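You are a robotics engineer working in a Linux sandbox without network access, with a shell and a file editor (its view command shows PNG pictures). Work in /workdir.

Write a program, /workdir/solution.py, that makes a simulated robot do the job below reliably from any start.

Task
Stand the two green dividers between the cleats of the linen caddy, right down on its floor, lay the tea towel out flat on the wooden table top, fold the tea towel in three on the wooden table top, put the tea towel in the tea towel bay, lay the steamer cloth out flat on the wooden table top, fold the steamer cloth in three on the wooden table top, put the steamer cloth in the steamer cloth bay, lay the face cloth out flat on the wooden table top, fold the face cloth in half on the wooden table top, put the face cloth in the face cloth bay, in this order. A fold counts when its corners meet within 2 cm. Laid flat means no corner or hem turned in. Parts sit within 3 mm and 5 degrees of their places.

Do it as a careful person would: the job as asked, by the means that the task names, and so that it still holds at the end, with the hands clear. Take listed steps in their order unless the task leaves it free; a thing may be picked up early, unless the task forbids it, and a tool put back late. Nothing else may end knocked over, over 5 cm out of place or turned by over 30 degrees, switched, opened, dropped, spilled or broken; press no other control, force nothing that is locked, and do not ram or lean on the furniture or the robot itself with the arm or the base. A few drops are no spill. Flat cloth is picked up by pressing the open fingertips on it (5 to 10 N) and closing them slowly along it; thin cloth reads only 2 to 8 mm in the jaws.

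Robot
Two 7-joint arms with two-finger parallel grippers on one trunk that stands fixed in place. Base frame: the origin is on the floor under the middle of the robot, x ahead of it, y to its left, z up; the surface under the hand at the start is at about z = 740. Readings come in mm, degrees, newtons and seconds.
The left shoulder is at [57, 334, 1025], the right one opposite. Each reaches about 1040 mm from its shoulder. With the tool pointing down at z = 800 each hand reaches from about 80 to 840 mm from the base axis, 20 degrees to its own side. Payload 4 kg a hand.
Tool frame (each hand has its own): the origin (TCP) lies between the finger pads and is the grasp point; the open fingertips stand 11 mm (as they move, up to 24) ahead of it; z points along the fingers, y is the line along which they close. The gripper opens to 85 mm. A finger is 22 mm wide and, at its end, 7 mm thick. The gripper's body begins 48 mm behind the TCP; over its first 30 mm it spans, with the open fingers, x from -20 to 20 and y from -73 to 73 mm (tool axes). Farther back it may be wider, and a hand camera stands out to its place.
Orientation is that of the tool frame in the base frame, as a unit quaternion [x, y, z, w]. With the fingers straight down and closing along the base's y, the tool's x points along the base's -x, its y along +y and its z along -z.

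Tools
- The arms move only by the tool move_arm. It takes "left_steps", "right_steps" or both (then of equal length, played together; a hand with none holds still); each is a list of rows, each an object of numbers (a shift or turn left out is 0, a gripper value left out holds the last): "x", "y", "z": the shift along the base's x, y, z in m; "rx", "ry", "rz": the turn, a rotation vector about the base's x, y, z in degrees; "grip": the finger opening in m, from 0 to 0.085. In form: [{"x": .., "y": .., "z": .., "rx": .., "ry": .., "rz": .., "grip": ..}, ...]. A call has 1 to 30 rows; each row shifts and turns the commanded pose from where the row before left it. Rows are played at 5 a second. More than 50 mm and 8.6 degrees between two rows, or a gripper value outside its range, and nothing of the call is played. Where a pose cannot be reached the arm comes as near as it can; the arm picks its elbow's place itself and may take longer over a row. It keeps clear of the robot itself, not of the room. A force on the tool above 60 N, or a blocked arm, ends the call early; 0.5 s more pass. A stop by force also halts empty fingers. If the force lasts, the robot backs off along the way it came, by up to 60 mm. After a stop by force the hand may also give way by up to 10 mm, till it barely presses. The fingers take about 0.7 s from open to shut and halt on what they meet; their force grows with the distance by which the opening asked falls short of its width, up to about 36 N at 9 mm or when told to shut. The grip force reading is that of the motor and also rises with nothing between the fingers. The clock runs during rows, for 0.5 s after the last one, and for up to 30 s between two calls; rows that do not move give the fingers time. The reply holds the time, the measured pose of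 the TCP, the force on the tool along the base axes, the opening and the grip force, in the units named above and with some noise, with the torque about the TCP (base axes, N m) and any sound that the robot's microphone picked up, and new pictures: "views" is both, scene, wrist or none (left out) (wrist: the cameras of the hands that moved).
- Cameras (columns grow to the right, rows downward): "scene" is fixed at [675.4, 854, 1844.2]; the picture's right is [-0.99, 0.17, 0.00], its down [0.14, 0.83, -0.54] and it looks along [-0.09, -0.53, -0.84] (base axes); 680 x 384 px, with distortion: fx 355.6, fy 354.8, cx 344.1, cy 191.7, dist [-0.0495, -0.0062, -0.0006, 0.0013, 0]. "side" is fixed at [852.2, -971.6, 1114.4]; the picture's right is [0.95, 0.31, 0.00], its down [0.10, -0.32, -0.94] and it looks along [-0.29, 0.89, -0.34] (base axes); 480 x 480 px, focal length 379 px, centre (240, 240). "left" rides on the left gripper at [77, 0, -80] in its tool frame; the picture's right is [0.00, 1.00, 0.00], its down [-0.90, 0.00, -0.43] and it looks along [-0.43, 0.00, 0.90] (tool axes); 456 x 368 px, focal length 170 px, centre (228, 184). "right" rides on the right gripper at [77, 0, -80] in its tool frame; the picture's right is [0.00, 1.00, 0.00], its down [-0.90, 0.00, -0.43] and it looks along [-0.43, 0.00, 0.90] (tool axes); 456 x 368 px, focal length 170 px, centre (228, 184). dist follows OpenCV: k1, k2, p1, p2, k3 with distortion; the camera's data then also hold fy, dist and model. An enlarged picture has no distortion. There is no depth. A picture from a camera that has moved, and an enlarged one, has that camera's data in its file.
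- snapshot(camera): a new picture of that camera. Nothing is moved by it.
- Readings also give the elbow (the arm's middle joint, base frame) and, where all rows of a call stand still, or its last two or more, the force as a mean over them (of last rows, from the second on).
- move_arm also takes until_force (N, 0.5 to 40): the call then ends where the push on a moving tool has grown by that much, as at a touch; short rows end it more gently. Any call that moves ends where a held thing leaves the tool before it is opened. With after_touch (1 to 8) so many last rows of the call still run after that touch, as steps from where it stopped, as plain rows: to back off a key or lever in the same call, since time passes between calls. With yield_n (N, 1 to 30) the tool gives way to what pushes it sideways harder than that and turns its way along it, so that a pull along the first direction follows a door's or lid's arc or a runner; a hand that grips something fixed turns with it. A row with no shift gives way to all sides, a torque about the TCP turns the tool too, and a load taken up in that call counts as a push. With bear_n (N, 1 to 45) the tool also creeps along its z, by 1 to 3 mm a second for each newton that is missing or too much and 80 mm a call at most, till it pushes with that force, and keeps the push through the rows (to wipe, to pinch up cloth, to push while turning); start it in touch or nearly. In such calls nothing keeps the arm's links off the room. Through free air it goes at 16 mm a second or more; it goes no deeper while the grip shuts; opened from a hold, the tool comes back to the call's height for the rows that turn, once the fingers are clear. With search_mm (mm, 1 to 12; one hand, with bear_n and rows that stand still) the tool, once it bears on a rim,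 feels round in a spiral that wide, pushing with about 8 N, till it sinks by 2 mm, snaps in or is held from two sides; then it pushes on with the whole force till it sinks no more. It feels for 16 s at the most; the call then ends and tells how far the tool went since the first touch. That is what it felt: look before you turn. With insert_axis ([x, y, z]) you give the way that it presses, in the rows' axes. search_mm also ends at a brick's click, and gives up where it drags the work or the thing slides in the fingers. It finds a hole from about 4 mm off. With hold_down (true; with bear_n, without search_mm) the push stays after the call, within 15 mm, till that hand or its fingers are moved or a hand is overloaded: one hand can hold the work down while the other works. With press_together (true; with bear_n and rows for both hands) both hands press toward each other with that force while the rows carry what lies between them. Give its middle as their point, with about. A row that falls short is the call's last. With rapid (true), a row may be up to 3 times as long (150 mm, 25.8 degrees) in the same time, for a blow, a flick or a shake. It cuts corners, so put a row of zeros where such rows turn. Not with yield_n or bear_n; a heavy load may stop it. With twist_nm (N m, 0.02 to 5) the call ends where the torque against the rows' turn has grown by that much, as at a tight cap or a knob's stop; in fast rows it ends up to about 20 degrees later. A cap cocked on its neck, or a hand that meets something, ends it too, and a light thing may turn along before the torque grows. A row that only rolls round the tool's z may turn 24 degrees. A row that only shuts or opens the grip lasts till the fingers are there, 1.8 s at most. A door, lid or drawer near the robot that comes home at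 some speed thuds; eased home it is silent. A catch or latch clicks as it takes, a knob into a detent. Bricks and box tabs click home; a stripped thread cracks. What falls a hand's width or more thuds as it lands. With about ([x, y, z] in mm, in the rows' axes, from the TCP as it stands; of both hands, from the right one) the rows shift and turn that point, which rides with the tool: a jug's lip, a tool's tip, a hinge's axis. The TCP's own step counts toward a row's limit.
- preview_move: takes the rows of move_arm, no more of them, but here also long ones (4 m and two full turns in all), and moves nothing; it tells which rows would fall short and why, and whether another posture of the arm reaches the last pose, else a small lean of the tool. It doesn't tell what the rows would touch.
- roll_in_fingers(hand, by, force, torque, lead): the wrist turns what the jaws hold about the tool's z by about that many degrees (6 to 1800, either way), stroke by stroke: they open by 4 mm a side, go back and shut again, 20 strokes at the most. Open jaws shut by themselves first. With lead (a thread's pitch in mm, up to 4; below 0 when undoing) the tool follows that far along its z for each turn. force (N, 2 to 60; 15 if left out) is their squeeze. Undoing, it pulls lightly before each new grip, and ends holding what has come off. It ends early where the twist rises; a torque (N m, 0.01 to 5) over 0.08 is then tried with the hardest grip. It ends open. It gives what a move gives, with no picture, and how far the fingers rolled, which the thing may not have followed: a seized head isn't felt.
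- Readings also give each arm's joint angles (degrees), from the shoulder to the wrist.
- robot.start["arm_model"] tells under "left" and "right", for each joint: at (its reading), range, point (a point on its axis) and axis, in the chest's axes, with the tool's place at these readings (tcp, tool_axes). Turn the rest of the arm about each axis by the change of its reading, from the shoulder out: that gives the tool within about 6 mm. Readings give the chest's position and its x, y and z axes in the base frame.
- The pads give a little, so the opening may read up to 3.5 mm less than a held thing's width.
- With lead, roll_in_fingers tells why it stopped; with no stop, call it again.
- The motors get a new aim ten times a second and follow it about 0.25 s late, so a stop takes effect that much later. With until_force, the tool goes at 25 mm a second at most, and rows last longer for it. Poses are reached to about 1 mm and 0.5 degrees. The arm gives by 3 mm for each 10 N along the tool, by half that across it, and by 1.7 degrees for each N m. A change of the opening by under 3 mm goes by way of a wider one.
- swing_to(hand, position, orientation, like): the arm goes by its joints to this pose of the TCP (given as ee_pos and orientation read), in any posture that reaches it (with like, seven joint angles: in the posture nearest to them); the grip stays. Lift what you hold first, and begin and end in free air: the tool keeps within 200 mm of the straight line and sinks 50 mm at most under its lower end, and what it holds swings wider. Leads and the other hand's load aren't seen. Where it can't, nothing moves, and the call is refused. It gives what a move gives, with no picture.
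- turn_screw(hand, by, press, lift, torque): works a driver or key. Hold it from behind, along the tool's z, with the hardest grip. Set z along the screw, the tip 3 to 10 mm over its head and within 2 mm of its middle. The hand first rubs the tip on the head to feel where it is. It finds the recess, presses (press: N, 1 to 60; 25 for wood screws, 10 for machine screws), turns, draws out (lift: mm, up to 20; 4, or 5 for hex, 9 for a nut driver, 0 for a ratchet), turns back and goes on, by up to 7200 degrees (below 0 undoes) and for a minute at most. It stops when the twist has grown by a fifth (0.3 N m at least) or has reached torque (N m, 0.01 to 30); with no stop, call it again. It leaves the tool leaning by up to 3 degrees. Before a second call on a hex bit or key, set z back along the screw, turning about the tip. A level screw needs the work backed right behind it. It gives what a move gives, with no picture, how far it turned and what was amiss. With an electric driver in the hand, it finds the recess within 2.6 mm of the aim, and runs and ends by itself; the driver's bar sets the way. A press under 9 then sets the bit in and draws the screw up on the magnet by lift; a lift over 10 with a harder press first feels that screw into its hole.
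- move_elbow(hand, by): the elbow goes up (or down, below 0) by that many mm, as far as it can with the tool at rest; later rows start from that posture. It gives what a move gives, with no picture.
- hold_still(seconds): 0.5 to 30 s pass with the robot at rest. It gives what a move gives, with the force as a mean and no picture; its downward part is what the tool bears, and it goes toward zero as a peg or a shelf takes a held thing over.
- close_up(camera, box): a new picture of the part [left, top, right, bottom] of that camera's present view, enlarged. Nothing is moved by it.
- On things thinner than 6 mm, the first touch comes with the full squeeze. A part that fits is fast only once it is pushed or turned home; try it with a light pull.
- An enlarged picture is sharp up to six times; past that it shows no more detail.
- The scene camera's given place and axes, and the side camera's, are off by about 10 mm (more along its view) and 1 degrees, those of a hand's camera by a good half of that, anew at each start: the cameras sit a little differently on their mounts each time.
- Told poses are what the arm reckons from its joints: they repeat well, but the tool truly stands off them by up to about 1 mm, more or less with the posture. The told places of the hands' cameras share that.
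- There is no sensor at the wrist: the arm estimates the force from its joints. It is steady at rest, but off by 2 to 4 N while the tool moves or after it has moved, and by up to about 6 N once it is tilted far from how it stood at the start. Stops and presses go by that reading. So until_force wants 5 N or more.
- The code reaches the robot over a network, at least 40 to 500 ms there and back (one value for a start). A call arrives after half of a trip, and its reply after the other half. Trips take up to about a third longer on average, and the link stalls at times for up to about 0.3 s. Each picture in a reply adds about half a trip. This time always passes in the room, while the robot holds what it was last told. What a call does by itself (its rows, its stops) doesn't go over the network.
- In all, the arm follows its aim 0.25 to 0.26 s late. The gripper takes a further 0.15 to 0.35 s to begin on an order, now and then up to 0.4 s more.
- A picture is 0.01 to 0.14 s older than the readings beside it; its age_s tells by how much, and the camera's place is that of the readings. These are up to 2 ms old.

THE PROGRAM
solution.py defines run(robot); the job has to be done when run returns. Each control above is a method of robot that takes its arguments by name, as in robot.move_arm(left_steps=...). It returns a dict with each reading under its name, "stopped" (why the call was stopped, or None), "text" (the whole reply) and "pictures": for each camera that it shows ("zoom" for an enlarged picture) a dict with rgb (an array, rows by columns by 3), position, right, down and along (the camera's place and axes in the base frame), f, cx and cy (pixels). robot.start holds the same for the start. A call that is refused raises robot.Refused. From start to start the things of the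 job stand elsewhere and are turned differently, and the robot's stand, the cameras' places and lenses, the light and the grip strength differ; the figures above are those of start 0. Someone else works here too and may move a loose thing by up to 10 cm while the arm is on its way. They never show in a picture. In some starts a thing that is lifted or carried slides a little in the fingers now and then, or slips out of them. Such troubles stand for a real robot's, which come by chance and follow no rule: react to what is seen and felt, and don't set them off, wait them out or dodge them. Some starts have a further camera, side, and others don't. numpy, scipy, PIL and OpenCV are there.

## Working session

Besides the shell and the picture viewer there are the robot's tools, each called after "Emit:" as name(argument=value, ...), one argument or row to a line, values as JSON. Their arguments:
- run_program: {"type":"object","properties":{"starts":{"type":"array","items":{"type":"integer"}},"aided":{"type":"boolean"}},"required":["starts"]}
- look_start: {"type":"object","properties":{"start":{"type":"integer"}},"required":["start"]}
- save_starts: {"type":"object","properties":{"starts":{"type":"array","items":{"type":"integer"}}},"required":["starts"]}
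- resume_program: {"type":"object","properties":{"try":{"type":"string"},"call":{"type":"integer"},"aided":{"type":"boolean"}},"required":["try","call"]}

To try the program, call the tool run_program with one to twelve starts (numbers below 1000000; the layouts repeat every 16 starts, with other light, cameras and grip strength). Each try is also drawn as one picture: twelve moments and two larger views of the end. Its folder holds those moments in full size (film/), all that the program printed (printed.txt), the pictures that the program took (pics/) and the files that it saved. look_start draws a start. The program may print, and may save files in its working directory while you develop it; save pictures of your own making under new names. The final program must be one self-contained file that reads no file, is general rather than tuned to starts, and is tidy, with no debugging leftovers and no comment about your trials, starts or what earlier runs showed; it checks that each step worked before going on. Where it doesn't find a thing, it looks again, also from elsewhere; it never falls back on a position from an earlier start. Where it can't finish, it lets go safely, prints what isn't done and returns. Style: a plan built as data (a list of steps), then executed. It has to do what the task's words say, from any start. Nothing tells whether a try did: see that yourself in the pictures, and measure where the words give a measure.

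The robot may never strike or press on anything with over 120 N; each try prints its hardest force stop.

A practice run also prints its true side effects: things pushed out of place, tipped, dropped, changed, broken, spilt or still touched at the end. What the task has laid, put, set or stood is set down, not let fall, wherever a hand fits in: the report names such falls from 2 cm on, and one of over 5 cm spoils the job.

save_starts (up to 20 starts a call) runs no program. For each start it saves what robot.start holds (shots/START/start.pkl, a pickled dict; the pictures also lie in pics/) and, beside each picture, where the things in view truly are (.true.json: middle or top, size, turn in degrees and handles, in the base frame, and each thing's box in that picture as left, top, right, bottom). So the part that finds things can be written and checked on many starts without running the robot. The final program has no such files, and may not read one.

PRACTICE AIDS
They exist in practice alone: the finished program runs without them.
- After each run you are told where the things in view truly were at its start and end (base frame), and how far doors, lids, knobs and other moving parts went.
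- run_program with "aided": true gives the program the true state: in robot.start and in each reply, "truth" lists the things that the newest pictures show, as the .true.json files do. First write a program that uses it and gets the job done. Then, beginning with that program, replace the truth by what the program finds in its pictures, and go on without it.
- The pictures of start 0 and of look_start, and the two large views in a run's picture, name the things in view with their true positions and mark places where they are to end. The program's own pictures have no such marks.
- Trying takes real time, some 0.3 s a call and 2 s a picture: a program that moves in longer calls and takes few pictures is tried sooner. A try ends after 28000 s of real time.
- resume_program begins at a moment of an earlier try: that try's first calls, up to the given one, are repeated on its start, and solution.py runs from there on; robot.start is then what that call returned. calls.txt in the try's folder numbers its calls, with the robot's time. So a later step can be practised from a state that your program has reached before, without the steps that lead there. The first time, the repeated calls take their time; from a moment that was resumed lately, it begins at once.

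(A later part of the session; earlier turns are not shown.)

```bash
cd /workdir; cat dev/p7_cloth.py
```

```text
# ---------------------------------------------------------------- laying out, folding and stowing

Lay = namedtuple("Lay", "centre held wide", defaults=(False,))
Fault = namedtuple("Fault", "depth xy inward pointed")
AHEAD = np.array([1.0, 0.0])
CREASE_SHIFT, MENDABLE = 2.0, 36.0
CORNER_DEPTH, SWEEP = 13.0, 3.0
ARC = ((0.08, 0.2), (0.25, 0.38), (0.5, 0.45), (0.75, 0.38), (0.92, 0.2), (1, 0))


def descent(end, way, hang, turn, floor=0.0, drag=30.0):
    """Stations that let a cloth hanging this long down while drawing it out along a way, the fingers stopping at end."""
    return [Station(end - way * (hang + drag) * back, floor + z, turn)
            for back, z in ((1, hang + 14), (0.9, hang - 10), (0.65, 0.66 * hang), (0.15, 0.13 * hang + 4), (0, 8))]


def ascent(middle, top):
    """Stations that lift a cloth from where it was pinched and bring it to the top station."""
    return [Station(middle, min(90, 0.5 * top.z)),
            Station(middle + 0.15 * (top.xy - middle), 0.8 * top.z, top.turn / 3),
            Station(middle + 0.6 * (top.xy - middle), top.z, top.turn * 2 / 3), top]


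def hang_routes(middle, body, lays):
    """Routes that lift a cloth whose body lies this way from the fingers and lay it by one of the (cost, end, way, hang) lays."""
    routes = []
    for cost, end, way, hang in lays:
        shortest = wrap(heading(-way) - heading(body))
        for turn in (shortest, shortest - math.copysign(360, shortest)):
            if abs(turn) < 215:
                down = descent(end, way, hang, turn, drag=45.0)[:-1] + [Station(end, 24, turn), Station(end - SWEEP * way, 8, turn)]
                routes.append((cost + 0.1 * abs(turn), ascent(middle, down[0]) + down))
    return routes


def cornerness(bench, tip):
    """How likely a tip of the outline is a corner that the fingers can get."""
    return math.exp(-((tip.angle - 92) / 18) ** 2) - 0.4 * max(bench.misses_near(tip.xy, 60) - 1, 0)


def held_tips(bench, cloth, shape):
    """For each tip of the outline, whether the last lay held the cloth there."""
    lay = bench.last_lay.get(cloth)
    in_place = lay is not None and length(shape.centre - lay.centre) < 130
    return [in_place and min(length(tip.xy - xy) for xy in lay.held) < 45 for tip in shape.tips]


def corner_opening(cloth):
    """The opening of the fingers that raises a ridge in a corner; stiffer cloth needs more."""
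    return 29 + 4 * cloth.thickness


def corner_holds(bench, cloth, tips):
    """The holds and the bite that raise a ridge across these tips; a wider bite where the fingers have come up empty."""
    misses = min(max(bench.misses_near(tip.xy, 60) for tip in tips), 3)
    holds = [Hold(tip.xy + tip.inward * CORNER_DEPTH, tip.inward) for tip in tips]
    return holds, Bite(corner_opening(cloth) * (1 + misses / 6), 0.0, 24)


def inset(cloth):
    """How far from its corner a cloth is held."""
    return CORNER_DEPTH + corner_opening(cloth)


def firm_hold(cloth):
    """The least opening that a hold on two plies reads; a single ply slips out."""
    return 0.65 * cloth.thickness


def diagonal(cloth):
    """How far the cloth hangs below fingers that hold one corner."""
    return math.hypot(cloth.length, cloth.width) - inset(cloth)


def hem_candidates(bench, cloth, shape, stuck):
    """Pairs of tips by which the cloth is likely to fall open, as (score, first, second), the best first."""
    held, pairs = held_tips(bench, cloth, shape), []
    wide = any(held) and bench.last_lay[cloth].wide
    for (i, a), (j, b) in itertools.permutations(enumerate(shape.tips), 2):
        chord, run = length(b.xy - a.xy), (b.index - a.index) % len(shape.outline)
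        if 140 < chord < max(cloth.length + 10, 295) and run < min(1.9 * chord, len(shape.outline) / 2):
            inward = across(unit(b.xy - a.xy))
            bulge = ((a.xy - shape.stretch_of(a.index, a.index + run)) @ inward).max() / chord
            behind = ((shape.outline - a.xy) @ inward).max() / cloth.length
            whole = max(math.exp(-((run - side) / 25) ** 2) for side in (cloth.width, cloth.length))
            score = 2.1 * (cornerness(bench, a) + cornerness(bench, b)) + 1.6 * whole + 3 * behind + 1.5 * min(chord / cloth.width, 1)
            score -= 4.2 * bulge + 2 * (run / chord - 1) + (chord > cloth.length + 8)
            score -= 2 * (held[i] and held[j]) + (2 if stuck else 0.3) * (held[i] + held[j])
            score += (4.5 if stuck else 2.8) * (wide and held[i] != held[j])
            pairs.append((score, i, j))
    return sorted(pairs, reverse=True)


def lay_down(bench, cloth, grip, stations, hang):
    """Draw the hanging cloth out along the stations, undo the pinch, and note where the held tips are."""
    grip.carry(stations, 200)
    end, way = stations[-1], unit(stations[-1].xy - stations[0].xy)
    drag = (SWEEP + 8) * way
    held = [tips_of(bench.arms.aim[hand])[:2] - inset(cloth) * turned(finger.inward, end.turn) + drag for hand, finger in grip.fingers.items()]
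    grip.unpinch(cloth, end.turn, drag)
    bench.places[cloth] = end.xy - way * (hang / 2 - 20)
    bench.last_lay[cloth] = Lay(bench.places[cloth], held, (end.span or 0) > cloth.width + 40)


def lane(bench, cloth):
    """The lay that draws a cloth out along the work area by one tip."""
    return 0, work_area(bench).point((diagonal(cloth) / 2 + 6, 0)), AHEAD, diagonal(cloth)


def hem_lays(bench, cloth, margin):
    """The lays that draw a cloth out along the work area, held this far from a hem."""
    area, hang = work_area(bench), cloth.length - margin
    near = area.point((-0.15 * area.size[0] - 0.35 * cloth.length, 0))
    return [(0, near + (margin + 14) * AHEAD, -AHEAD, hang), (10, near + hang * AHEAD, AHEAD, hang)]


def hang_by_tip(bench, cloth, shape, lays=None):
    """Lift the cloth by its likeliest corner and draw it out; its lowest point, a corner, trails."""
    scores = [100 * cornerness(bench, tip) + 0.5 * length(tip.xy - shape.centre) - 90 * held
              for tip, held in zip(shape.tips, held_tips(bench, cloth, shape))]
    best, grip = -math.inf, None
    for k in np.argsort(scores)[::-1]:
        if scores[k] > best:
            (hold,), bite = corner_holds(bench, cloth, [shape.tips[k]])
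            routes = [(cost + abs(skew) / 2, route) for skew in (0, 40, -40)
                      for cost, route in hang_routes(middle_of([hold], bite), turned(hold.inward, skew), lays or [lane(bench, cloth)])]
            option = choose_grip(bench, shape, [hold], bite, routes)
            if option and scores[k] - option.cost > best:
                best, grip = scores[k] - option.cost, option
    if grip is None:
        bench.misses = []
        raise Trouble("no tip of the %s is in reach" % cloth.name)
    grip.take(cloth, shape, 45, firm_hold(cloth))
    grip.carry(grip.route[:4], 250)
    lay_down(bench, cloth, grip, grip.route[4:], diagonal(cloth))
    return True


def hang_by_hem(bench, cloth, shape):
    """Lift the cloth by two tips, draw the edge between them taut and lay the cloth out; False if no such edge is in reach."""
    history, margin = bench.history[cloth], 0.7 * inset(cloth)
    stuck = bool(history) and shape.area < 1.06 * history[-1][1].area and not is_spread(shape, cloth, 30)
    best, grip = 2.0, None
    for score, i, j in hem_candidates(bench, cloth, shape, stuck)[:5]:
        if score > best + 0.4:
            holds, bite = corner_holds(bench, cloth, [shape.tips[i], shape.tips[j]])
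            routes = hang_routes(middle_of(holds, bite), across(unit(holds[1].xy - holds[0].xy)), hem_lays(bench, cloth, margin))
            option = choose_grip(bench, shape, holds, bite, routes)
            if option and score - option.cost / 120 > best:
                best, grip = score - option.cost / 120, option
    if grip is None:
        return False
    grip.take(cloth, shape, 35, firm_hold(cloth))
    grip.carry(grip.route[:4], 250)
    span = grip.stretch(grip.route[3], cloth.length - 2 * margin + 25)
    aside = np.array([0.0, max(span + 2 * margin + 10 - work_area(bench).size[1], 0) / 2])
    down = [station._replace(xy=station.xy + aside, span=span) for station in grip.route[4:]]
    lay_down(bench, cloth, grip, down if grip.paths(down) else grip.route[4:], cloth.length - margin)
    return True


def turned_in(shape, leeway=0.0):
    """The corners and hems at which the outline falls short of its frame, the deepest first; a corner that is only drawn in stays pointed."""
    faults = []
    for k, corner in enumerate(shape.frame):
        way, back = (unit(shape.frame[(k + step) % 4] - corner) for step in (1, -1))
        inward = unit(way + back)
        depth = ((shape.outline - corner) @ inward).min()
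        pointed = any(tip.angle < 115 and length(tip.xy - corner) < 1.5 * depth + 12 for tip in shape.tips)
        if depth > (12 if pointed else 7) + leeway:
            faults.append(Fault(depth, corner, inward, pointed))
        side = corner + np.outer(np.arange(35, shape.sides[k] - 35, 5), way)
        if len(side) and (depths := -shape.depth(side)).max() > 10 + leeway:
            faults.append(Fault(depths.max(), side[depths.argmax()], across(way), False))
    return sorted(faults, key=lambda fault: -fault.depth)


def is_spread(shape, cloth, leeway):
    return np.abs(shape.size_errors(cloth.length, cloth.width)).max() < leeway and shape.area > (1 - leeway / 200) * cloth.length * cloth.width


def is_flat(shape, cloth, leeway=0.0):
    """Whether the outline is as large as the cloth with its hems, and no corner or hem is turned in."""
    long, short = np.array([cloth.length, cloth.width]) + 1.5 * cloth.thickness
    whole = np.abs(shape.size_errors(long, short)).max() < 13 + leeway and shape.area > (0.962 - leeway / 300) * long * short
    return whole and not turned_in(shape, leeway)


def stroke_out(bench, cloth, shape, fault):
    """Pin the cloth with one finger and stroke what is turned up outward with the other."""
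    grip = choose_grip(bench, shape, [Hold(fault.xy - 6 * fault.inward, fault.inward)], Bite(min(2 * fault.depth + 26, 84.0), -1.5, 20))
    if grip:
        grip.hover(0.0)
        grip.stroke(np.linspace(0, grip.bite.opening, round(grip.bite.opening / 6)), 1 + cloth.thickness, 6)
        bench.arms.go({hand: bench.within_reach(hand, raised(bench.arms.aim[hand], 60)) for hand in grip.fingers})
    return bool(grip)


def pinch_out(bench, cloth, shape, fault):
    """Pinch a ridge into a curled corner, which straightens it, and draw that flat again."""
    hold, bite = Hold(fault.xy + 9 * fault.inward, fault.inward), Bite(38.0, 0.0, 12, crosswise=True, force=7.0)
    grip = fault.pointed and fault.depth < 18 and choose_grip(bench, shape, [hold], bite)
    if grip:
        grip.take(cloth, shape, 15)
        grip.unpinch(cloth)
    return bool(grip)


def mend(bench, cloth, shape, tried, leeway):
    """Work on a fault of a cloth that is spread out, in a way not yet tried there in vain; False if there is none."""
    faults = turned_in(shape)
    if is_spread(shape, cloth, leeway) and faults and faults[0].depth < MENDABLE and len(tried) < 8:
        for remedy, fault in itertools.product((stroke_out, pinch_out), faults):
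            here = [(used, old.depth) for used, old in tried if length(fault.xy - old.xy) < 45]
            promising = remedy not in [used for used, _ in here] or fault.depth < min(depth for _, depth in here) - 3
            if promising and remedy(bench, cloth, shape, fault):
                tried.append((remedy, fault))
                return True
    return False


def turn_over(bench, cloth, shape):
    """Lay a spread cloth on its other face, so that what is tucked under comes up; the hem it is held by stays turned for now."""
    fault, bite, grips = turned_in(shape)[0], Bite(corner_opening(cloth), 0.0, 0), []
    strip = CORNER_DEPTH + bite.opening / 2
    for k in np.flatnonzero(shape.sides < cloth.width + 30):
        a, b = np.roll(shape.frame, -k, 0)[:2]
        along = unit(b - a)
        if (fault.xy - a) @ across(along) > 60:
            holds = [Hold(corner + side * 18 * along + CORNER_DEPTH * across(along), across(along)) for corner, side in ((a, 1), (b, -1))]
            lays = [(cost, end + strip * way, way, hang) for cost, end, way, hang in hem_lays(bench, cloth, inset(cloth))]
            grips.append(choose_grip(bench, shape, holds, bite, hang_routes(middle_of(holds, bite), -across(along), lays)))
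    grip = min(filter(None, grips), key=lambda grip: grip.cost, default=None)
    if grip is None:
        return False
    grip.take(cloth, shape, 15)
    grip.carry(grip.route, 200)
    way, held = unit(grip.route[-1].xy - grip.route[4].xy), [tips_of(bench.arms.aim[hand])[:2] for hand in HANDS]
    bench.places[cloth] = grip.route[-1].xy - way * (cloth.length - strip) / 2
    bench.last_lay[cloth] = Lay(bench.places[cloth], held)
    grip.let_go(4 * way)
    return True


def next_moves(cloth, shape, history):
    """The ways to go on with a cloth that is not flat, the most promising first; history holds the last (move, shape before it)."""
    moves, areas = [move for move, _ in history], [before.area for _, before in history] + [shape.area]
    faults = is_spread(shape, cloth, 20) and turned_in(shape)
    relaid = moves[-1:] == [hang_by_hem] and is_spread(history[-1][1], cloth, 20)
    if faults and turn_over not in moves[-2:] and (relaid or faults[0].depth < MENDABLE):
        return turn_over, hang_by_hem, hang_by_tip
    stalled = moves[-4:] == [hang_by_hem] * 4 and max(areas[-3:]) < 1.04 * max(areas[-5:-3]) and not is_spread(shape, cloth, 30)
    return (hang_by_tip,) if stalled else (hang_by_hem, hang_by_tip)


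def take_out(bench, cloth):
    """Lift a cloth that lies badly in its bay, or in one that is still empty, back onto the table."""
    down = descent(*lane(bench, cloth)[1:], 0.0)
    for bay in [bay_of(bench, owner) for owner in CLOTHS[CLOTHS.index(cloth):]]:
        shape, way = cloth_in_bay(bench, cloth, bay), across(bearing(bay.angle))
        spots = bay.point([(aside * (bay.size[0] / 2 - 35), along) for aside in (-1, 0, 1) for along in range(-90, 91, 10)])
        for depth, spot in sorted(zip(shape.depth(spots), spots), key=lambda pair: -pair[0]) if shape else ():
            route = [Station(spot, down[0].z)] + down
            grip = depth > 5 and choose_grip(bench, shape, [Hold(spot - 22 * way, way, CADDY_FLOOR)], Bite(44.0, 0.0, 0), [(0, route)])
            if grip:
                bench.doubted = shape.centre
                grip.take(cloth, shape, 20)
                grip.carry(route, 200)
                return grip.let_go()


def make_room(bench, cloth):
    """Have this cloth on the table, and move the others out of the work area, each to the freest lane."""
    area = work_area(bench)
    for _ in range(5):
        plan = overview(bench, bench.caddy.point((40, 560)), 500)
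        shapes = {c: shape for c in CLOTHS[CLOTHS.index(cloth):] if (shape := cloth_on_table(bench, plan, c))}
        bench.places.update({c: shape.centre for c, shape in shapes.items()})
        in_the_way = [c for c in shapes if c is not cloth and area.holds(plan.places(shapes[c].mask), 20).sum() * plan.cell ** 2 > 800]
        if not in_the_way:
            return None if cloth in shapes else take_out(bench, cloth)
        other, lays = in_the_way[0], []
        taken = sum(shape.mask for c, shape in shapes.items() if c is not other)
        for y in np.arange(bench.high[1] - 110, area.centre[1] + 270, -30):
            end = np.array([bench.low[0] + 70 + diagonal(other), y])
            track = end - np.array([(0, 0), (0.7, 0.36), (1, 0), (0.7, -0.36)]) * diagonal(other)
            lays.append(((taken * plan.inside(track)).sum() * plan.cell ** 2 / 100, end, AHEAD, diagonal(other)))
        hang_by_tip(bench, other, find_cloth(bench, other), sorted(lays, key=lambda lay: lay[0])[:2])
    raise Trouble("there is no room on the table")


def lay_flat(bench, cloth):
    """Hang and draw out the cloth, by one tip or by a hem, and mend it, till it lies flat where it can be folded."""
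    make_room(bench, cloth)
    tried, history = [], bench.history.setdefault(cloth, [])
    while bench.has_time():
        shape = find_cloth(bench, cloth)
        if is_flat(shape, cloth) and folding_grip(bench, cloth, shape):
            history.clear()
            return
        if not mend(bench, cloth, shape, tried, 50 if history and history[-1][0] is turn_over else 20):
            move = next(move for move in next_moves(cloth, shape, history) if move(bench, cloth, shape))
            history.append((move, shape))
            tried.clear()
    raise Trouble("the %s would not lie flat" % cloth.name)


def folding_grip(bench, cloth, shape):
    """The easiest grip that folds a flat cloth so that it can then be stowed, with the way it draws; None if there is none."""
    bite, grips = Bite(36.0 + 2 * cloth.thickness, 0.0, 0), []
    for k in range(4):
        a, b, c, d = np.roll(shape.frame, -k, 0)
        way, run = unit(c + d - a - b), length(c + d - a - b) / 2
        if run > cloth.length - 30:
            aside, ridge, width = 14 * unit(b - a), bite.opening / 2, run / cloth.layers + 6
            holds = [Hold(start + (end - start) / cloth.layers + side * aside - (ridge + CREASE_SHIFT) * way, way) for start, end, side in ((a, d, 1), (b, c, -1))]
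            middle = middle_of(holds, bite)
            if cloth.layers == 3:
                travel = (c + d) / 2 + (cloth.overshoot - ridge) * way - middle
                route = [Station(middle + share * travel, 8 + rise * length(travel)) for share, rise in ARC]
                edge = d - width * way, c - width * way
            else:
                end = middle + way * (run / 2 - 2 * ridge + cloth.overshoot)
                route = [Station(middle - ridge * way, run / 4)] + descent(end, way, run / 2 - ridge, 0.0, cloth.thickness, 45.0)
                edge = c + (cloth.overshoot - ridge) * way, d + (cloth.overshoot - ridge) * way
            grip = choose_grip(bench, shape, holds, bite, [(0, route)])
            later = grip and stowing_grip(bench, cloth, shape, *edge, width)
            if later:
                grips.append((grip.cost + later.cost, k, grip, way))
    return min(grips)[2:] if grips else None


def fold(bench, cloth):
    """Pinch a crease across the cloth and draw it over: from a third to the far hem, or from the middle till both halves trail."""
    shape = find_cloth(bench, cloth)
    choice = is_flat(shape, cloth, 3) and folding_grip(bench, cloth, shape)
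    if not choice:
        raise Undone("the %s no longer lies flat within reach" % cloth.name)
    grip, way = choice
    grip.take(cloth, shape, 8)
    bench.leading_edges[cloth] = -way if cloth.layers == 3 else way
    grip.carry(grip.route, 120)
    grip.let_go(0.43 * grip.bite.opening * way)
    bench.places[cloth] = grip.route[-1].xy - way * cloth.length / cloth.layers / 2
    if not is_folded(find_cloth(bench, cloth), cloth):
        raise Undone("the corners of the %s do not meet" % cloth.name)


def is_folded(shape, cloth, leeway=0.0):
    """Whether the outline is no wider or longer than a fold whose corners meet, and none of its corners is turned up."""
    narrow = all(-15 - leeway < end.width - cloth.length / cloth.layers < cloth.leeway + leeway for end in shape.ends)
    square = abs(shape.oblong.size[0] - cloth.width - 11) < 15 + leeway
    return narrow and square and all(fault.depth < 18 + leeway for fault in turned_in(shape))


def stowing_grip(bench, cloth, shape, a, b, width):
    """The grip that takes a folded cloth by its edge from a to b and draws it over a wall into its bay, so that all layers trail."""
    along, bay = unit(b - a), bay_of(bench, cloth)
    holds = [Hold(corner + side * 25 * along - 8 * across(along), across(along)) for corner, side in ((a, 1), (b, -1))]
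    bite = Bite(46.0, cloth.layers * cloth.thickness - 2, 0, force=7.0)
    middle, hang, routes = middle_of(holds, bite), width - 30, []
    top = CADDY_FLOOR + DIVIDER_HEIGHT
    for side in (-1, 1):
        way = side * bearing(bay.angle)
        turn, wall = wrap(heading(-way) - heading(across(along))), bay.centre - way * cloth.bay_width / 2
        up = [Station(middle + across(along) * hang * share, z, turn * turning)
              for share, z, turning in ((0.15, 0.6 * hang, 0), (0.45, top + hang + 30, 0), (0.45, top + hang + 30, 0.5))]
        down = [Station(wall + way * run, z, turn) for run, z in ((-26, top + hang + 30), (-26, top + hang - 20), (0.45 * hang, top + 0.5 * hang),
                                                                  (0.9 * hang, CADDY_FLOOR + 0.35 * hang), ((cloth.bay_width - width) / 2 + hang + 3, CADDY_FLOOR + 9))]
        routes.append((0.3 * abs(turn), up + down))
    return choose_grip(bench, shape, holds, bite, routes)


def square_up(bench, cloth, shape, way):
    """Where the top layer of a fold in three has slid out along this way in its bay, press on it and draw it back; False if it has not."""
    narrow, wide = shape.ends
    excess = wide.width - cloth.length / 3
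    spot = wide.middle + 33 * unit(narrow.middle - wide.middle) + (excess + 22 - wide.width / 2) * way
    touch = bench.stance("right", at(spot, bench.z + CADDY_FLOOR + 3 * cloth.thickness), bench.caddy.angle, 60.0, level=True)
    if excess < 9 or touch is None:
        return False
    bench.travel({"right": raised(touch, 60, 60.0)})
    bench.arms.move({"right": raised(touch, 2)}, 120)
    bench.arms.move({"right": [Pose()] * 8}, bear_n=5)
    bench.arms.move({"right": shifted(bench.arms.aim["right"], at(-(excess + 3) * way, 0))}, 25, bear_n=5)
    bench.arms.move({"right": raised(bench.arms.aim["right"], 70)})
    return True


def stow(bench, cloth):
    """Pinch all layers at the edge where the top one would else fall open, carry the cloth hanging and lay it into its bay."""
    bench.search_caddy(SEATED_DIVIDERS)
    shape = find_cloth(bench, cloth)
    edge = np.argmax((shape.frame + np.roll(shape.frame, -1, 0)) @ bench.leading_edges[cloth])
    grip = is_folded(shape, cloth, 3) and stowing_grip(bench, cloth, shape, *np.roll(shape.frame, -edge, 0)[:2], shape.sides.min())
    if not grip:
        raise Undone("the %s no longer lies folded within reach" % cloth.name)
    grip.take(cloth, shape, 22)
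    grip.reseat(2.6 * cloth.thickness)
    grip.carry(grip.route[:4], 150)
    grip.carry(grip.route[4:], 80)
    bay, way = bay_of(bench, cloth), unit(grip.route[-1].xy - grip.route[-2].xy)
    grip.smooth_down((26 - 2 * cloth.thickness) * way)
    shape = cloth_in_bay(bench, cloth, bay)
    for _ in range(3):
        if cloth.layers == 3 and shape and is_folded(shape, cloth, 22) and square_up(bench, cloth, shape, way):
            shape = cloth_in_bay(bench, cloth, bay)
    if not (shape and is_folded(shape, cloth) and bay.holds(shape.outline, (10, 2)).all()):
        raise Undone("the %s does not lie folded in its bay" % cloth.name)
```

```bash
cd /workdir; cat dev/p0_head.py dev/p1_arms.py dev/p2_view.py
```

```text
"""Fit the dividers into the linen caddy, then flatten, fold and stow three cloths."""
import itertools
import math
from collections import Counter, namedtuple
from functools import cached_property

import cv2
import numpy as np
from scipy.ndimage import gaussian_filter1d, minimum_filter1d
from scipy.optimize import least_squares
from scipy.spatial.transform import Rotation

HANDS = ("left", "right")
UP = np.array([0.0, 0.0, 1.0])


class Trouble(Exception):
    """A step did not work out as planned."""


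class Undone(Trouble):
    """A cloth is no longer flat or folded, so its steps start over."""


def unit(v):
    v = np.asarray(v, float)
    return v / max(np.linalg.norm(v), 1e-9)


def length(v):
    return float(np.linalg.norm(v))


def across(v):
    """The plane vector v turned a quarter to the left."""
    return np.array([-v[1], v[0]])


def at(xy, z):
    return np.array([xy[0], xy[1], z], float)


def heading(v):
    return math.degrees(math.atan2(v[1], v[0]))


def bearing(degrees):
    return np.array([math.cos(math.radians(degrees)), math.sin(math.radians(degrees))])


def turned(v, degrees):
    cos, sin = bearing(degrees)
    return cos * v + sin * across(v)


def wrap(degrees, period=360.0):
    return (degrees + period / 2) % period - period / 2


# ---------------------------------------------------------------- arms

Pose = namedtuple("Pose", "pos rot grip", defaults=(None, None, None))

WRIST_TO_TCP = 309.5
UPPER_ARM, FOREARM, ARM_RADIUS = 421.0, 314.5, 60.0
TIP = 24.0
HAND_BALLS = np.array([(0, 20, -2, 20), (0, -20, -2, 20), (0, 34, -55, 32), (0, -34, -55, 32), (0, 0, -120, 50), (82, 0, -85, 30),
                       (60, 0, -185, 36), (-55, 0, -125, 30), (0, 0, -200, 50), (0, 0, -255, 50)], float)
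BODY_RADII = np.r_[HAND_BALLS[:, 3], np.full(9, ARM_RADIUS)]


def tool(yaw=0.0, pitch=0.0, roll=0.0):
    """Fingers down, camera on the side that yaw points to; pitch swings the fingertips to that side, roll to the left."""
    return Rotation.from_euler("ZYX", [yaw, -pitch, 180.0 + roll], degrees=True)


def yaw_of(pose):
    return heading(pose.rot.apply([0, -1, 0])) - 90


def slant(rot):
    """How far the fingers point off straight down, in radians."""
    return math.acos(min(-rot.apply(UP)[2], 1))


def tips_of(pose):
    return pose.pos + TIP * pose.rot.apply(UP)


def raised(pose, height, grip=None):
    return Pose(pose.pos + height * UP, pose.rot, grip)


def pivoted(pose, point, axis, degrees):
    """The pose turned about an axis through a point."""
    turn = Rotation.from_rotvec(degrees * np.asarray(axis), degrees=True)
    return Pose(point + turn.apply(pose.pos - point), turn * pose.rot, pose.grip)


def shifted(pose, shift):
    return pose._replace(pos=pose.pos + shift)


def between(start, end, share):
    turn = (end.rot * start.rot.inv()).as_rotvec()
    return Pose(start.pos + share * (end.pos - start.pos), Rotation.from_rotvec(share * turn) * start.rot)


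def balls(pose):
    """Centres of the balls that enclose a hand."""
    return pose.pos + pose.rot.apply(HAND_BALLS[:, :3])


def room(one, other):
    """The least room between two arms, given as the centres of their balls at the same moments."""
    return float((np.linalg.norm(one[:, :, None] - other[:, None], axis=-1) - BODY_RADII[:, None] - BODY_RADII).min())


class Arms:
    """Moves both arms through absolute poses and knows what they can reach."""

    def __init__(self, robot):
        self.robot = robot
        self.state = dict(robot.start)
        self.model = robot.start["arm_model"]
        self.chest = np.array(robot.start["chest position"], float)
        self.shoulder = {h: self.chest + self.model[h]["point"][1] for h in HANDS}
        self.aim = {h: self.measured(h) for h in HANDS}
        self.grip = {h: self.opening(h) for h in HANDS}

    def measured(self, hand):
        return Pose(np.array(self.state[hand + "_ee_pos"], float), Rotation.from_quat(self.state[hand + "_orientation"]))

    def opening(self, hand):
        return self.state[hand + "_opening"]

    def holds(self, hand):
        return self.grip[hand] == 0 and self.opening(hand) > 0.5

    def force(self, hand):
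        return np.array(self.state[hand + "_force"], float)

    def azimuth(self, hand, place):
        return heading(place[:2] - self.shoulder[hand][:2])

    def limb(self, hand, pose):
        """The places of the elbow, held up, and of the wrist."""
        span = pose.pos - WRIST_TO_TCP * pose.rot.apply(UP) - self.shoulder[hand]
        along = (UPPER_ARM ** 2 - FOREARM ** 2 + span @ span) / (2 * length(span))
        upward = unit(UP - unit(span)[2] * unit(span))
        elbow = along * unit(span) + math.sqrt(max(UPPER_ARM ** 2 - along ** 2, 0)) * upward
        return self.shoulder[hand] + elbow, self.shoulder[hand] + span

    def slack(self, hand, pose):
        """Room left before the pose is out of reach with the elbow up, in mm or degrees; below 0 if it is."""
        (camera_side, _, fingers), (elbow, wrist) = pose.rot.as_matrix().T, self.limb(hand, pose)
        reach = length(wrist - self.shoulder[hand])
        sideways = at(across(bearing(self.azimuth(hand, wrist))), 0)
        wrist_bend = math.degrees(math.acos(np.clip(unit(wrist - elbow) @ fingers, -1, 1)))
        twist = math.degrees(math.atan2(camera_side @ sideways, camera_side @ np.cross(fingers, sideways)))
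        return min(715 - reach, reach - 265, 108 - wrist_bend, 155 - abs(twist))

    def body(self, hand, pose):
        """Centres of the balls that enclose a hand and its arm."""
        elbow, wrist = self.limb(hand, pose)
        return np.r_[balls(pose), np.linspace(wrist, elbow, 6), np.linspace(elbow, self.shoulder[hand], 7)[1:4]]

    def sweep(self, hand, poses):
        """The balls of an arm at three moments of each leg of a path."""
        return np.array([self.body(hand, between(*leg, share)) for leg in itertools.pairwise(poses) for share in (1 / 3, 2 / 3, 1)])

    def gap(self, poses):
        """The room between the two arms with their hands in these poses."""
        return room(*(self.body(hand, pose)[None] for hand, pose in poses.items()))

    def path_gap(self, paths):
        """The least room between the arms while both hands run through their poses in step."""
        return room(*(self.sweep(hand, poses) for hand, poses in paths.items()))

    def forward(self, hand, joints):
        """Tool pose and Jacobian for joint angles in degrees."""
        model = self.model[hand]
        rot, shift, axes, points = np.eye(3), np.zeros(3), [], []
        for axis, point, turn in zip(np.array(model["axis"]), np.array(model["point"]), np.radians(joints - model["at"])):
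            axes.append(rot @ axis)
            points.append(rot @ point + shift)
            step = Rotation.from_rotvec(unit(axis) * turn).as_matrix()
            rot, shift = rot @ step, shift + rot @ (point - step @ point)
        tcp = rot @ model["tcp"] + shift
        jacobian = np.vstack([np.cross(axes, tcp - points).T / 300, np.transpose(axes)])
        return Pose(tcp + self.chest, Rotation.from_matrix(rot @ np.transpose(model["tool_axes"]))), jacobian

    def posture(self, hand, pose):
        """Joint angles that reach the pose with the elbow straight up."""
        joints = np.array([-heading(pose.pos - self.shoulder[hand]), 25, 0, 85, 0, 60, 0], float)
        if self.model[hand]["axis"][0][2] > 0:
            joints[0] *= -1
        free = [0, 1, 3, 4, 5, 6]
        for _ in range(60):
            now, jacobian = self.forward(hand, joints)
            error = np.r_[(pose.pos - now.pos) / 300, (pose.rot * now.rot.inv()).as_rotvec()]
            if length(error) < 1e-3:
                break
            j = jacobian[:, free]
            joints[free] += np.clip(np.degrees(j.T @ np.linalg.solve(j @ j.T + 0.003 * np.eye(6), error)), -15, 15)
        return wrap(joints)

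    def swing(self, hand, pose):
        """Go to the pose by the joints, ending with the elbow up."""
        self.state.update(self.robot.swing_to(hand=hand, position=pose.pos.tolist(), orientation=pose.rot.as_quat().tolist(),
                                              like=self.posture(hand, pose).tolist()))
        self.aim[hand] = self.measured(hand)

    def rows(self, paths, speed, rapid):
        """Rows that take the hands through their waypoints in step; leaves aim at the ends."""
        shift_limit, turn_limit = (149.0, 25.0) if rapid else (49.5, 8.4)
        rows = {h: [] for h in paths}
        for leg in itertools.zip_longest(*paths.values(), fillvalue=Pose()):
            changes = {}
            for hand, goal in zip(paths, leg):
                start = self.aim[hand]
                end = Pose(start.pos if goal.pos is None else goal.pos, start.rot if goal.rot is None else goal.rot)
                changes[hand] = (end.pos - start.pos, (end.rot * start.rot.inv()).as_rotvec(degrees=True), goal.grip)
                self.aim[hand] = end
            count = max(1, *(math.ceil(max(length(shift) / min(speed / 5, shift_limit), length(turn) / turn_limit) - 1e-6)
                             for shift, turn, _ in changes.values()))
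            for hand, (shift, turn, grip) in changes.items():
                row = dict(zip(("x", "y", "z", "rx", "ry", "rz"), (np.r_[shift / 1000, turn] / count).tolist()))
                if grip is not None:
                    row["grip"], self.grip[hand] = grip / 1000, grip
                rows[hand] += [row] * count
        return rows

    def move(self, paths, speed=250.0, **options):
        """Follow a pose or a list of poses with each hand named; tells whether they all arrived."""
        paths = {h: [p] if isinstance(p, Pose) else list(p) for h, p in paths.items()}
        rapid = speed > 250
        if rapid:
            options["rapid"] = True
        rows = self.rows(paths, speed, rapid)
        for first in range(0, max(map(len, rows.values())), 30):
            reply = self.robot.move_arm(**{h + "_steps": r[first:first + 30] for h, r in rows.items()}, **options)
            self.state.update(reply)
            if reply["stopped"] or "out of reach" in reply["text"]:
                break
        astray = any(length(self.measured(hand).pos - self.aim[hand].pos) > 20 for hand in paths) and "bear_n" not in options
        self.aim.update({hand: self.measured(hand) for hand in paths})
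        return not (reply["stopped"] or "out of reach" in reply["text"] or astray)

    def go(self, paths, speed=250.0):
        """A move that has to arrive."""
        if not self.move(paths, speed):
            raise Trouble("the arm did not get there: %s" % (self.state["stopped"] or "out of reach"))

    def settle(self, hand, pose):
        """Close in on a pose as exactly as the arm allows."""
        for _ in range(3):
            self.go({hand: [pose, Pose()]}, 100)
            if length(self.aim[hand].pos - pose.pos) < 0.7:
                break


# ---------------------------------------------------------------- pictures

HAND_OUTLINE = [(0.0, 0.66), (0.42, 0.66), (0.28, 0.42), (0.26, 0.12), (0.56, 0.12), (0.92, 0.42), (1.6, 0.62), (1.6, 1.3), (0.0, 1.3)]

WOOD, PINE, GREEN, BLUE, PINK, GREY = range(6)
COLOURS = np.array([(0.29, -0.24, 0.0), (0.13, -0.42, 0.10), (-0.33, -0.30, -0.08),
                    (-0.28, 0.25, 0.0), (0.38, 0.09, 0.08), (0.01, -0.01, 0.14)], np.float32)


def disc(radius):
    return cv2.getStructuringElement(cv2.MORPH_ELLIPSE, (2 * round(radius) + 1,) * 2)


def morph(mask, operation, radius):
    return cv2.morphologyEx(mask.astype(np.uint8), operation, disc(radius)) > 0


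def blobs(mask):
    """The connected parts of a mask, largest first."""
    _, labels, stats, _ = cv2.connectedComponentsWithStats(mask.astype(np.uint8))
    return (labels == 1 + k for k in np.argsort(-stats[1:, cv2.CC_STAT_AREA]))


def nearest(values, centres):
    return np.argmin([((values - centre) ** 2).sum(-1) for centre in centres], 0)


class Box(namedtuple("Box", "centre angle size")):
    """A rectangle on the table; its first size runs along the heading angle."""

    def point(self, local):
        along = bearing(self.angle)
        return self.centre + np.asarray(local, float) @ [along, across(along)]

    def local(self, xy):
        along = bearing(self.angle)
        return (xy - self.centre) @ np.transpose([along, across(along)])

    def holds(self, xy, margin=0.0):
        return np.all(np.abs(self.local(xy)) < np.array(self.size) / 2 + margin, axis=-1)

    def corners(self, margin=0.0):
        return self.point(np.array([(-1, -1), (1, -1), (1, 1), (-1, 1)]) * (np.array(self.size) / 2 + margin))


class View:
    """One picture with the geometry of its hand camera; mount is the correction of the camera's told place."""

    def __init__(self, picture, mount, opening=85.0):
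        self.picture, self.opening = picture, opening
        told = Rotation.from_matrix(np.transpose([picture[k] for k in ("right", "down", "along")]))
        self.axes = (told * Rotation.from_rotvec(mount[3:], degrees=True)).as_matrix()
        self.eye = picture["position"] + told.apply(mount[:3])
        self.focal = picture["f"]
        self.centre = np.array([picture["cx"], picture["cy"]]) - 0.5

    def pixels(self, points):
        local = (np.asarray(points, float) - self.eye) @ self.axes
        return local[..., :2] / np.maximum(local[..., 2:], 1.0) * self.focal + self.centre

    def on_level(self, pixels, z):
        slopes = (np.asarray(pixels, float) - self.centre) / self.focal
        rays = np.concatenate([slopes, np.ones_like(slopes[..., :1])], -1) @ self.axes.T
        return (self.eye + rays * (z - self.eye[2]) / rays[..., 2:])[..., :2]

    def clear_part(self):
        """The pixels that the hand's own fingers do not cover."""
        clear = np.ones(self.picture["rgb"].shape[:2], np.uint8)
        outline = np.array(HAND_OUTLINE if self.opening > 80 else [(0.0, 0.08), (0.56, 0.08), *HAND_OUTLINE[5:]])
        for side in (1, -1):
            cv2.fillPoly(clear, [np.int32(outline * (side, 1) * self.focal + self.centre)], 0)
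        return cv2.erode(clear, disc(1), borderValue=0)


class Plan:
    """A view redrawn as a map of one level: rows run along x, columns along y."""

    def __init__(self, view, low, high, z, cell=1.0):
        self.view, self.low, self.z, self.cell = view, np.array(low, float), z, cell
        xs, ys = (np.arange(a, b, cell) for a, b in zip(low, high))
        grid = np.stack(np.broadcast_arrays(xs[:, None], ys[None, :], z), -1)
        where = view.pixels(grid).astype(np.float32)
        self.rgb = cv2.remap(view.picture["rgb"], where, None, cv2.INTER_CUBIC)
        self.seen = cv2.remap(view.clear_part(), where, None, cv2.INTER_NEAREST) > 0

    def xy(self, cells):
        """Base-frame places of (column, row) cells."""
        return self.low + np.asarray(cells, float)[..., ::-1] * self.cell

    def cells(self, xy):
        return ((np.asarray(xy, float) - self.low) / self.cell)[..., ::-1]

    def places(self, mask):
        return self.xy(np.argwhere(mask)[:, ::-1])

    def inside(self, polygon):
        return cv2.fillPoly(np.zeros(self.seen.shape, np.uint8), [np.int32(np.round(self.cells(polygon)))], 1) > 0

    def sample(self, image, xy):
        return cv2.remap(image.astype(np.float32), self.cells(xy).astype(np.float32), None, cv2.INTER_LINEAR)

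    @cached_property
    def classes(self):
        """The nearest of COLOURS for each cell, -1 where unseen; the colours adapt to the light of this picture."""
        logs = np.log(cv2.GaussianBlur(self.rgb.astype(np.float32), (0, 0), 0.8) + 4)
        colour = np.stack([logs[..., 0] - logs[..., 1], logs[..., 2] - logs[..., 1], 0.25 * (logs.mean(-1) - 4.6)], -1)
        sample, centres = colour[self.seen][::17], COLOURS.copy()
        for _ in range(3):
            labels = nearest(sample, centres)
            for k in range(len(centres)):
                if (labels == k).sum() * self.cell ** 2 > 300:
                    centres[k] = COLOURS[k] + np.clip(np.median(sample[labels == k], 0) - COLOURS[k], -0.09, 0.09)
        return np.where(self.seen, nearest(colour, centres), -1)

    def fit(self, image, box, patches, reaches):
        """Shift and turn a box until its patches (middle, size) frame bright parts of the image; also tells the share of each side that fits."""
        points, normals = [], []
        for (middle, size), axis, side in itertools.product(patches, (0, 1), (-1, 1)):
            normal = side * np.eye(2)[axis]
            for share in np.linspace(-0.35, 0.35, 9):
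                points.append(middle + (normal / 2 + share * np.eye(2)[1 - axis]) * size)
                normals.append(normal)
        points, normals = np.array(points), np.array(normals)
        terms = np.c_[normals, np.radians(points[:, 0] * normals[:, 1] - points[:, 1] * normals[:, 0]), np.abs(normals)]
        for reach in reaches:
            steps = np.arange(-reach, reach + 0.1, 0.5)
            profiles = self.sample(cv2.GaussianBlur(image.astype(np.float32), (0, 0), 1.0), box.point(points[:, None] + steps[:, None] * normals[:, None]))
            fall = -np.gradient(profiles, axis=1)
            weights = np.maximum(fall - 0.6 * fall.max(1, keepdims=True), 0) + 1e-9
            offsets = weights @ steps / weights.sum(1)
            result = least_squares(lambda change: terms @ change - offsets, np.zeros(5), loss="soft_l1", f_scale=0.5)
            box = box._replace(centre=box.point(result.x[:2]), angle=box.angle + result.x[2])
        fits = (np.abs(result.fun) < 1.2) & (fall.max(1) > 0.25 * np.median(fall.max(1))) & (np.abs(result.x[3:]).max() < 4.5)
        return box, fits.reshape(len(patches), 4, -1).mean((0, 2))

    def grain(self):
        grey = np.log(self.rgb.astype(np.float32).sum(-1) + 30)
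        return cv2.GaussianBlur(grey, (0, 0), 1.0) - cv2.GaussianBlur(grey, (0, 0), 5.0)


def grain_matches(one, other, surface, search):
    """Places in two plans of equal extent at which the same patch of wood grain shows."""
    half = 20
    grains = [p.grain() for p in (one, other)]
    bare = [cv2.erode(np.uint8(morph(np.isin(p.classes, surface), cv2.MORPH_CLOSE, 2)), np.ones((2 * half + 15,) * 2), borderValue=0) for p in (one, other)]
    room = half + search
    pairs = []
    for r, c in itertools.product(*(range(room, n - room, half) for n in one.seen.shape)):
        if bare[0][r, c] and bare[1][r, c]:
            fit = cv2.matchTemplate(grains[1][r - room:r + room, c - room:c + room], grains[0][r - half:r + half, c - half:c + half], cv2.TM_CCOEFF_NORMED)
            _, best, _, (u, v) = cv2.minMaxLoc(fit)
            if best > 0.5 and 0 < u < 2 * search and 0 < v < 2 * search:
                peak = [(a - b) / (2 * (a + b - 2 * best) - 1e-9) for a, b in (fit[v, [u - 1, u + 1]], fit[[v - 1, v + 1], u])]
                pairs.append([(c, r), (c + u - search + peak[0], r + v - search + peak[1])])
    return one.xy(np.reshape(pairs, (-1, 2, 2)) - 0.5)


def camera_mount(pictures, low, high, z, surface):
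    """The correction of a hand camera's place that makes the table look the same in all these pictures."""
    mount = np.zeros(6)
    for search in (22, 4):
        plans = [Plan(View(p, mount), low, high, z, 1.3) for p in pictures]
        links = []
        for pair in itertools.combinations(range(len(plans)), 2):
            places = grain_matches(plans[pair[0]], plans[pair[1]], surface, search)
            links.append([(k, plans[k].view.pixels(np.insert(places[:, side], 2, z, 1))) for side, k in enumerate(pair)])

        def misfit(trial):
            views = [View(p, trial) for p in pictures]
            gaps = [views[i].on_level(a, z) - views[j].on_level(b, z) for (i, a), (j, b) in links]
            return np.r_[np.concatenate(gaps).ravel(), trial / (6, 6, 6, 0.7, 0.7, 0.7)]

        for scale in (5.0, 1.0):
            mount = least_squares(misfit, mount, loss="cauchy", f_scale=scale, x_scale=(6, 6, 6, 1, 1, 1)).x
    if (np.abs(misfit(mount)) < 1).sum() < 120:
        raise Trouble("too little of the table shows to true the hand camera on it")
    return mount
```

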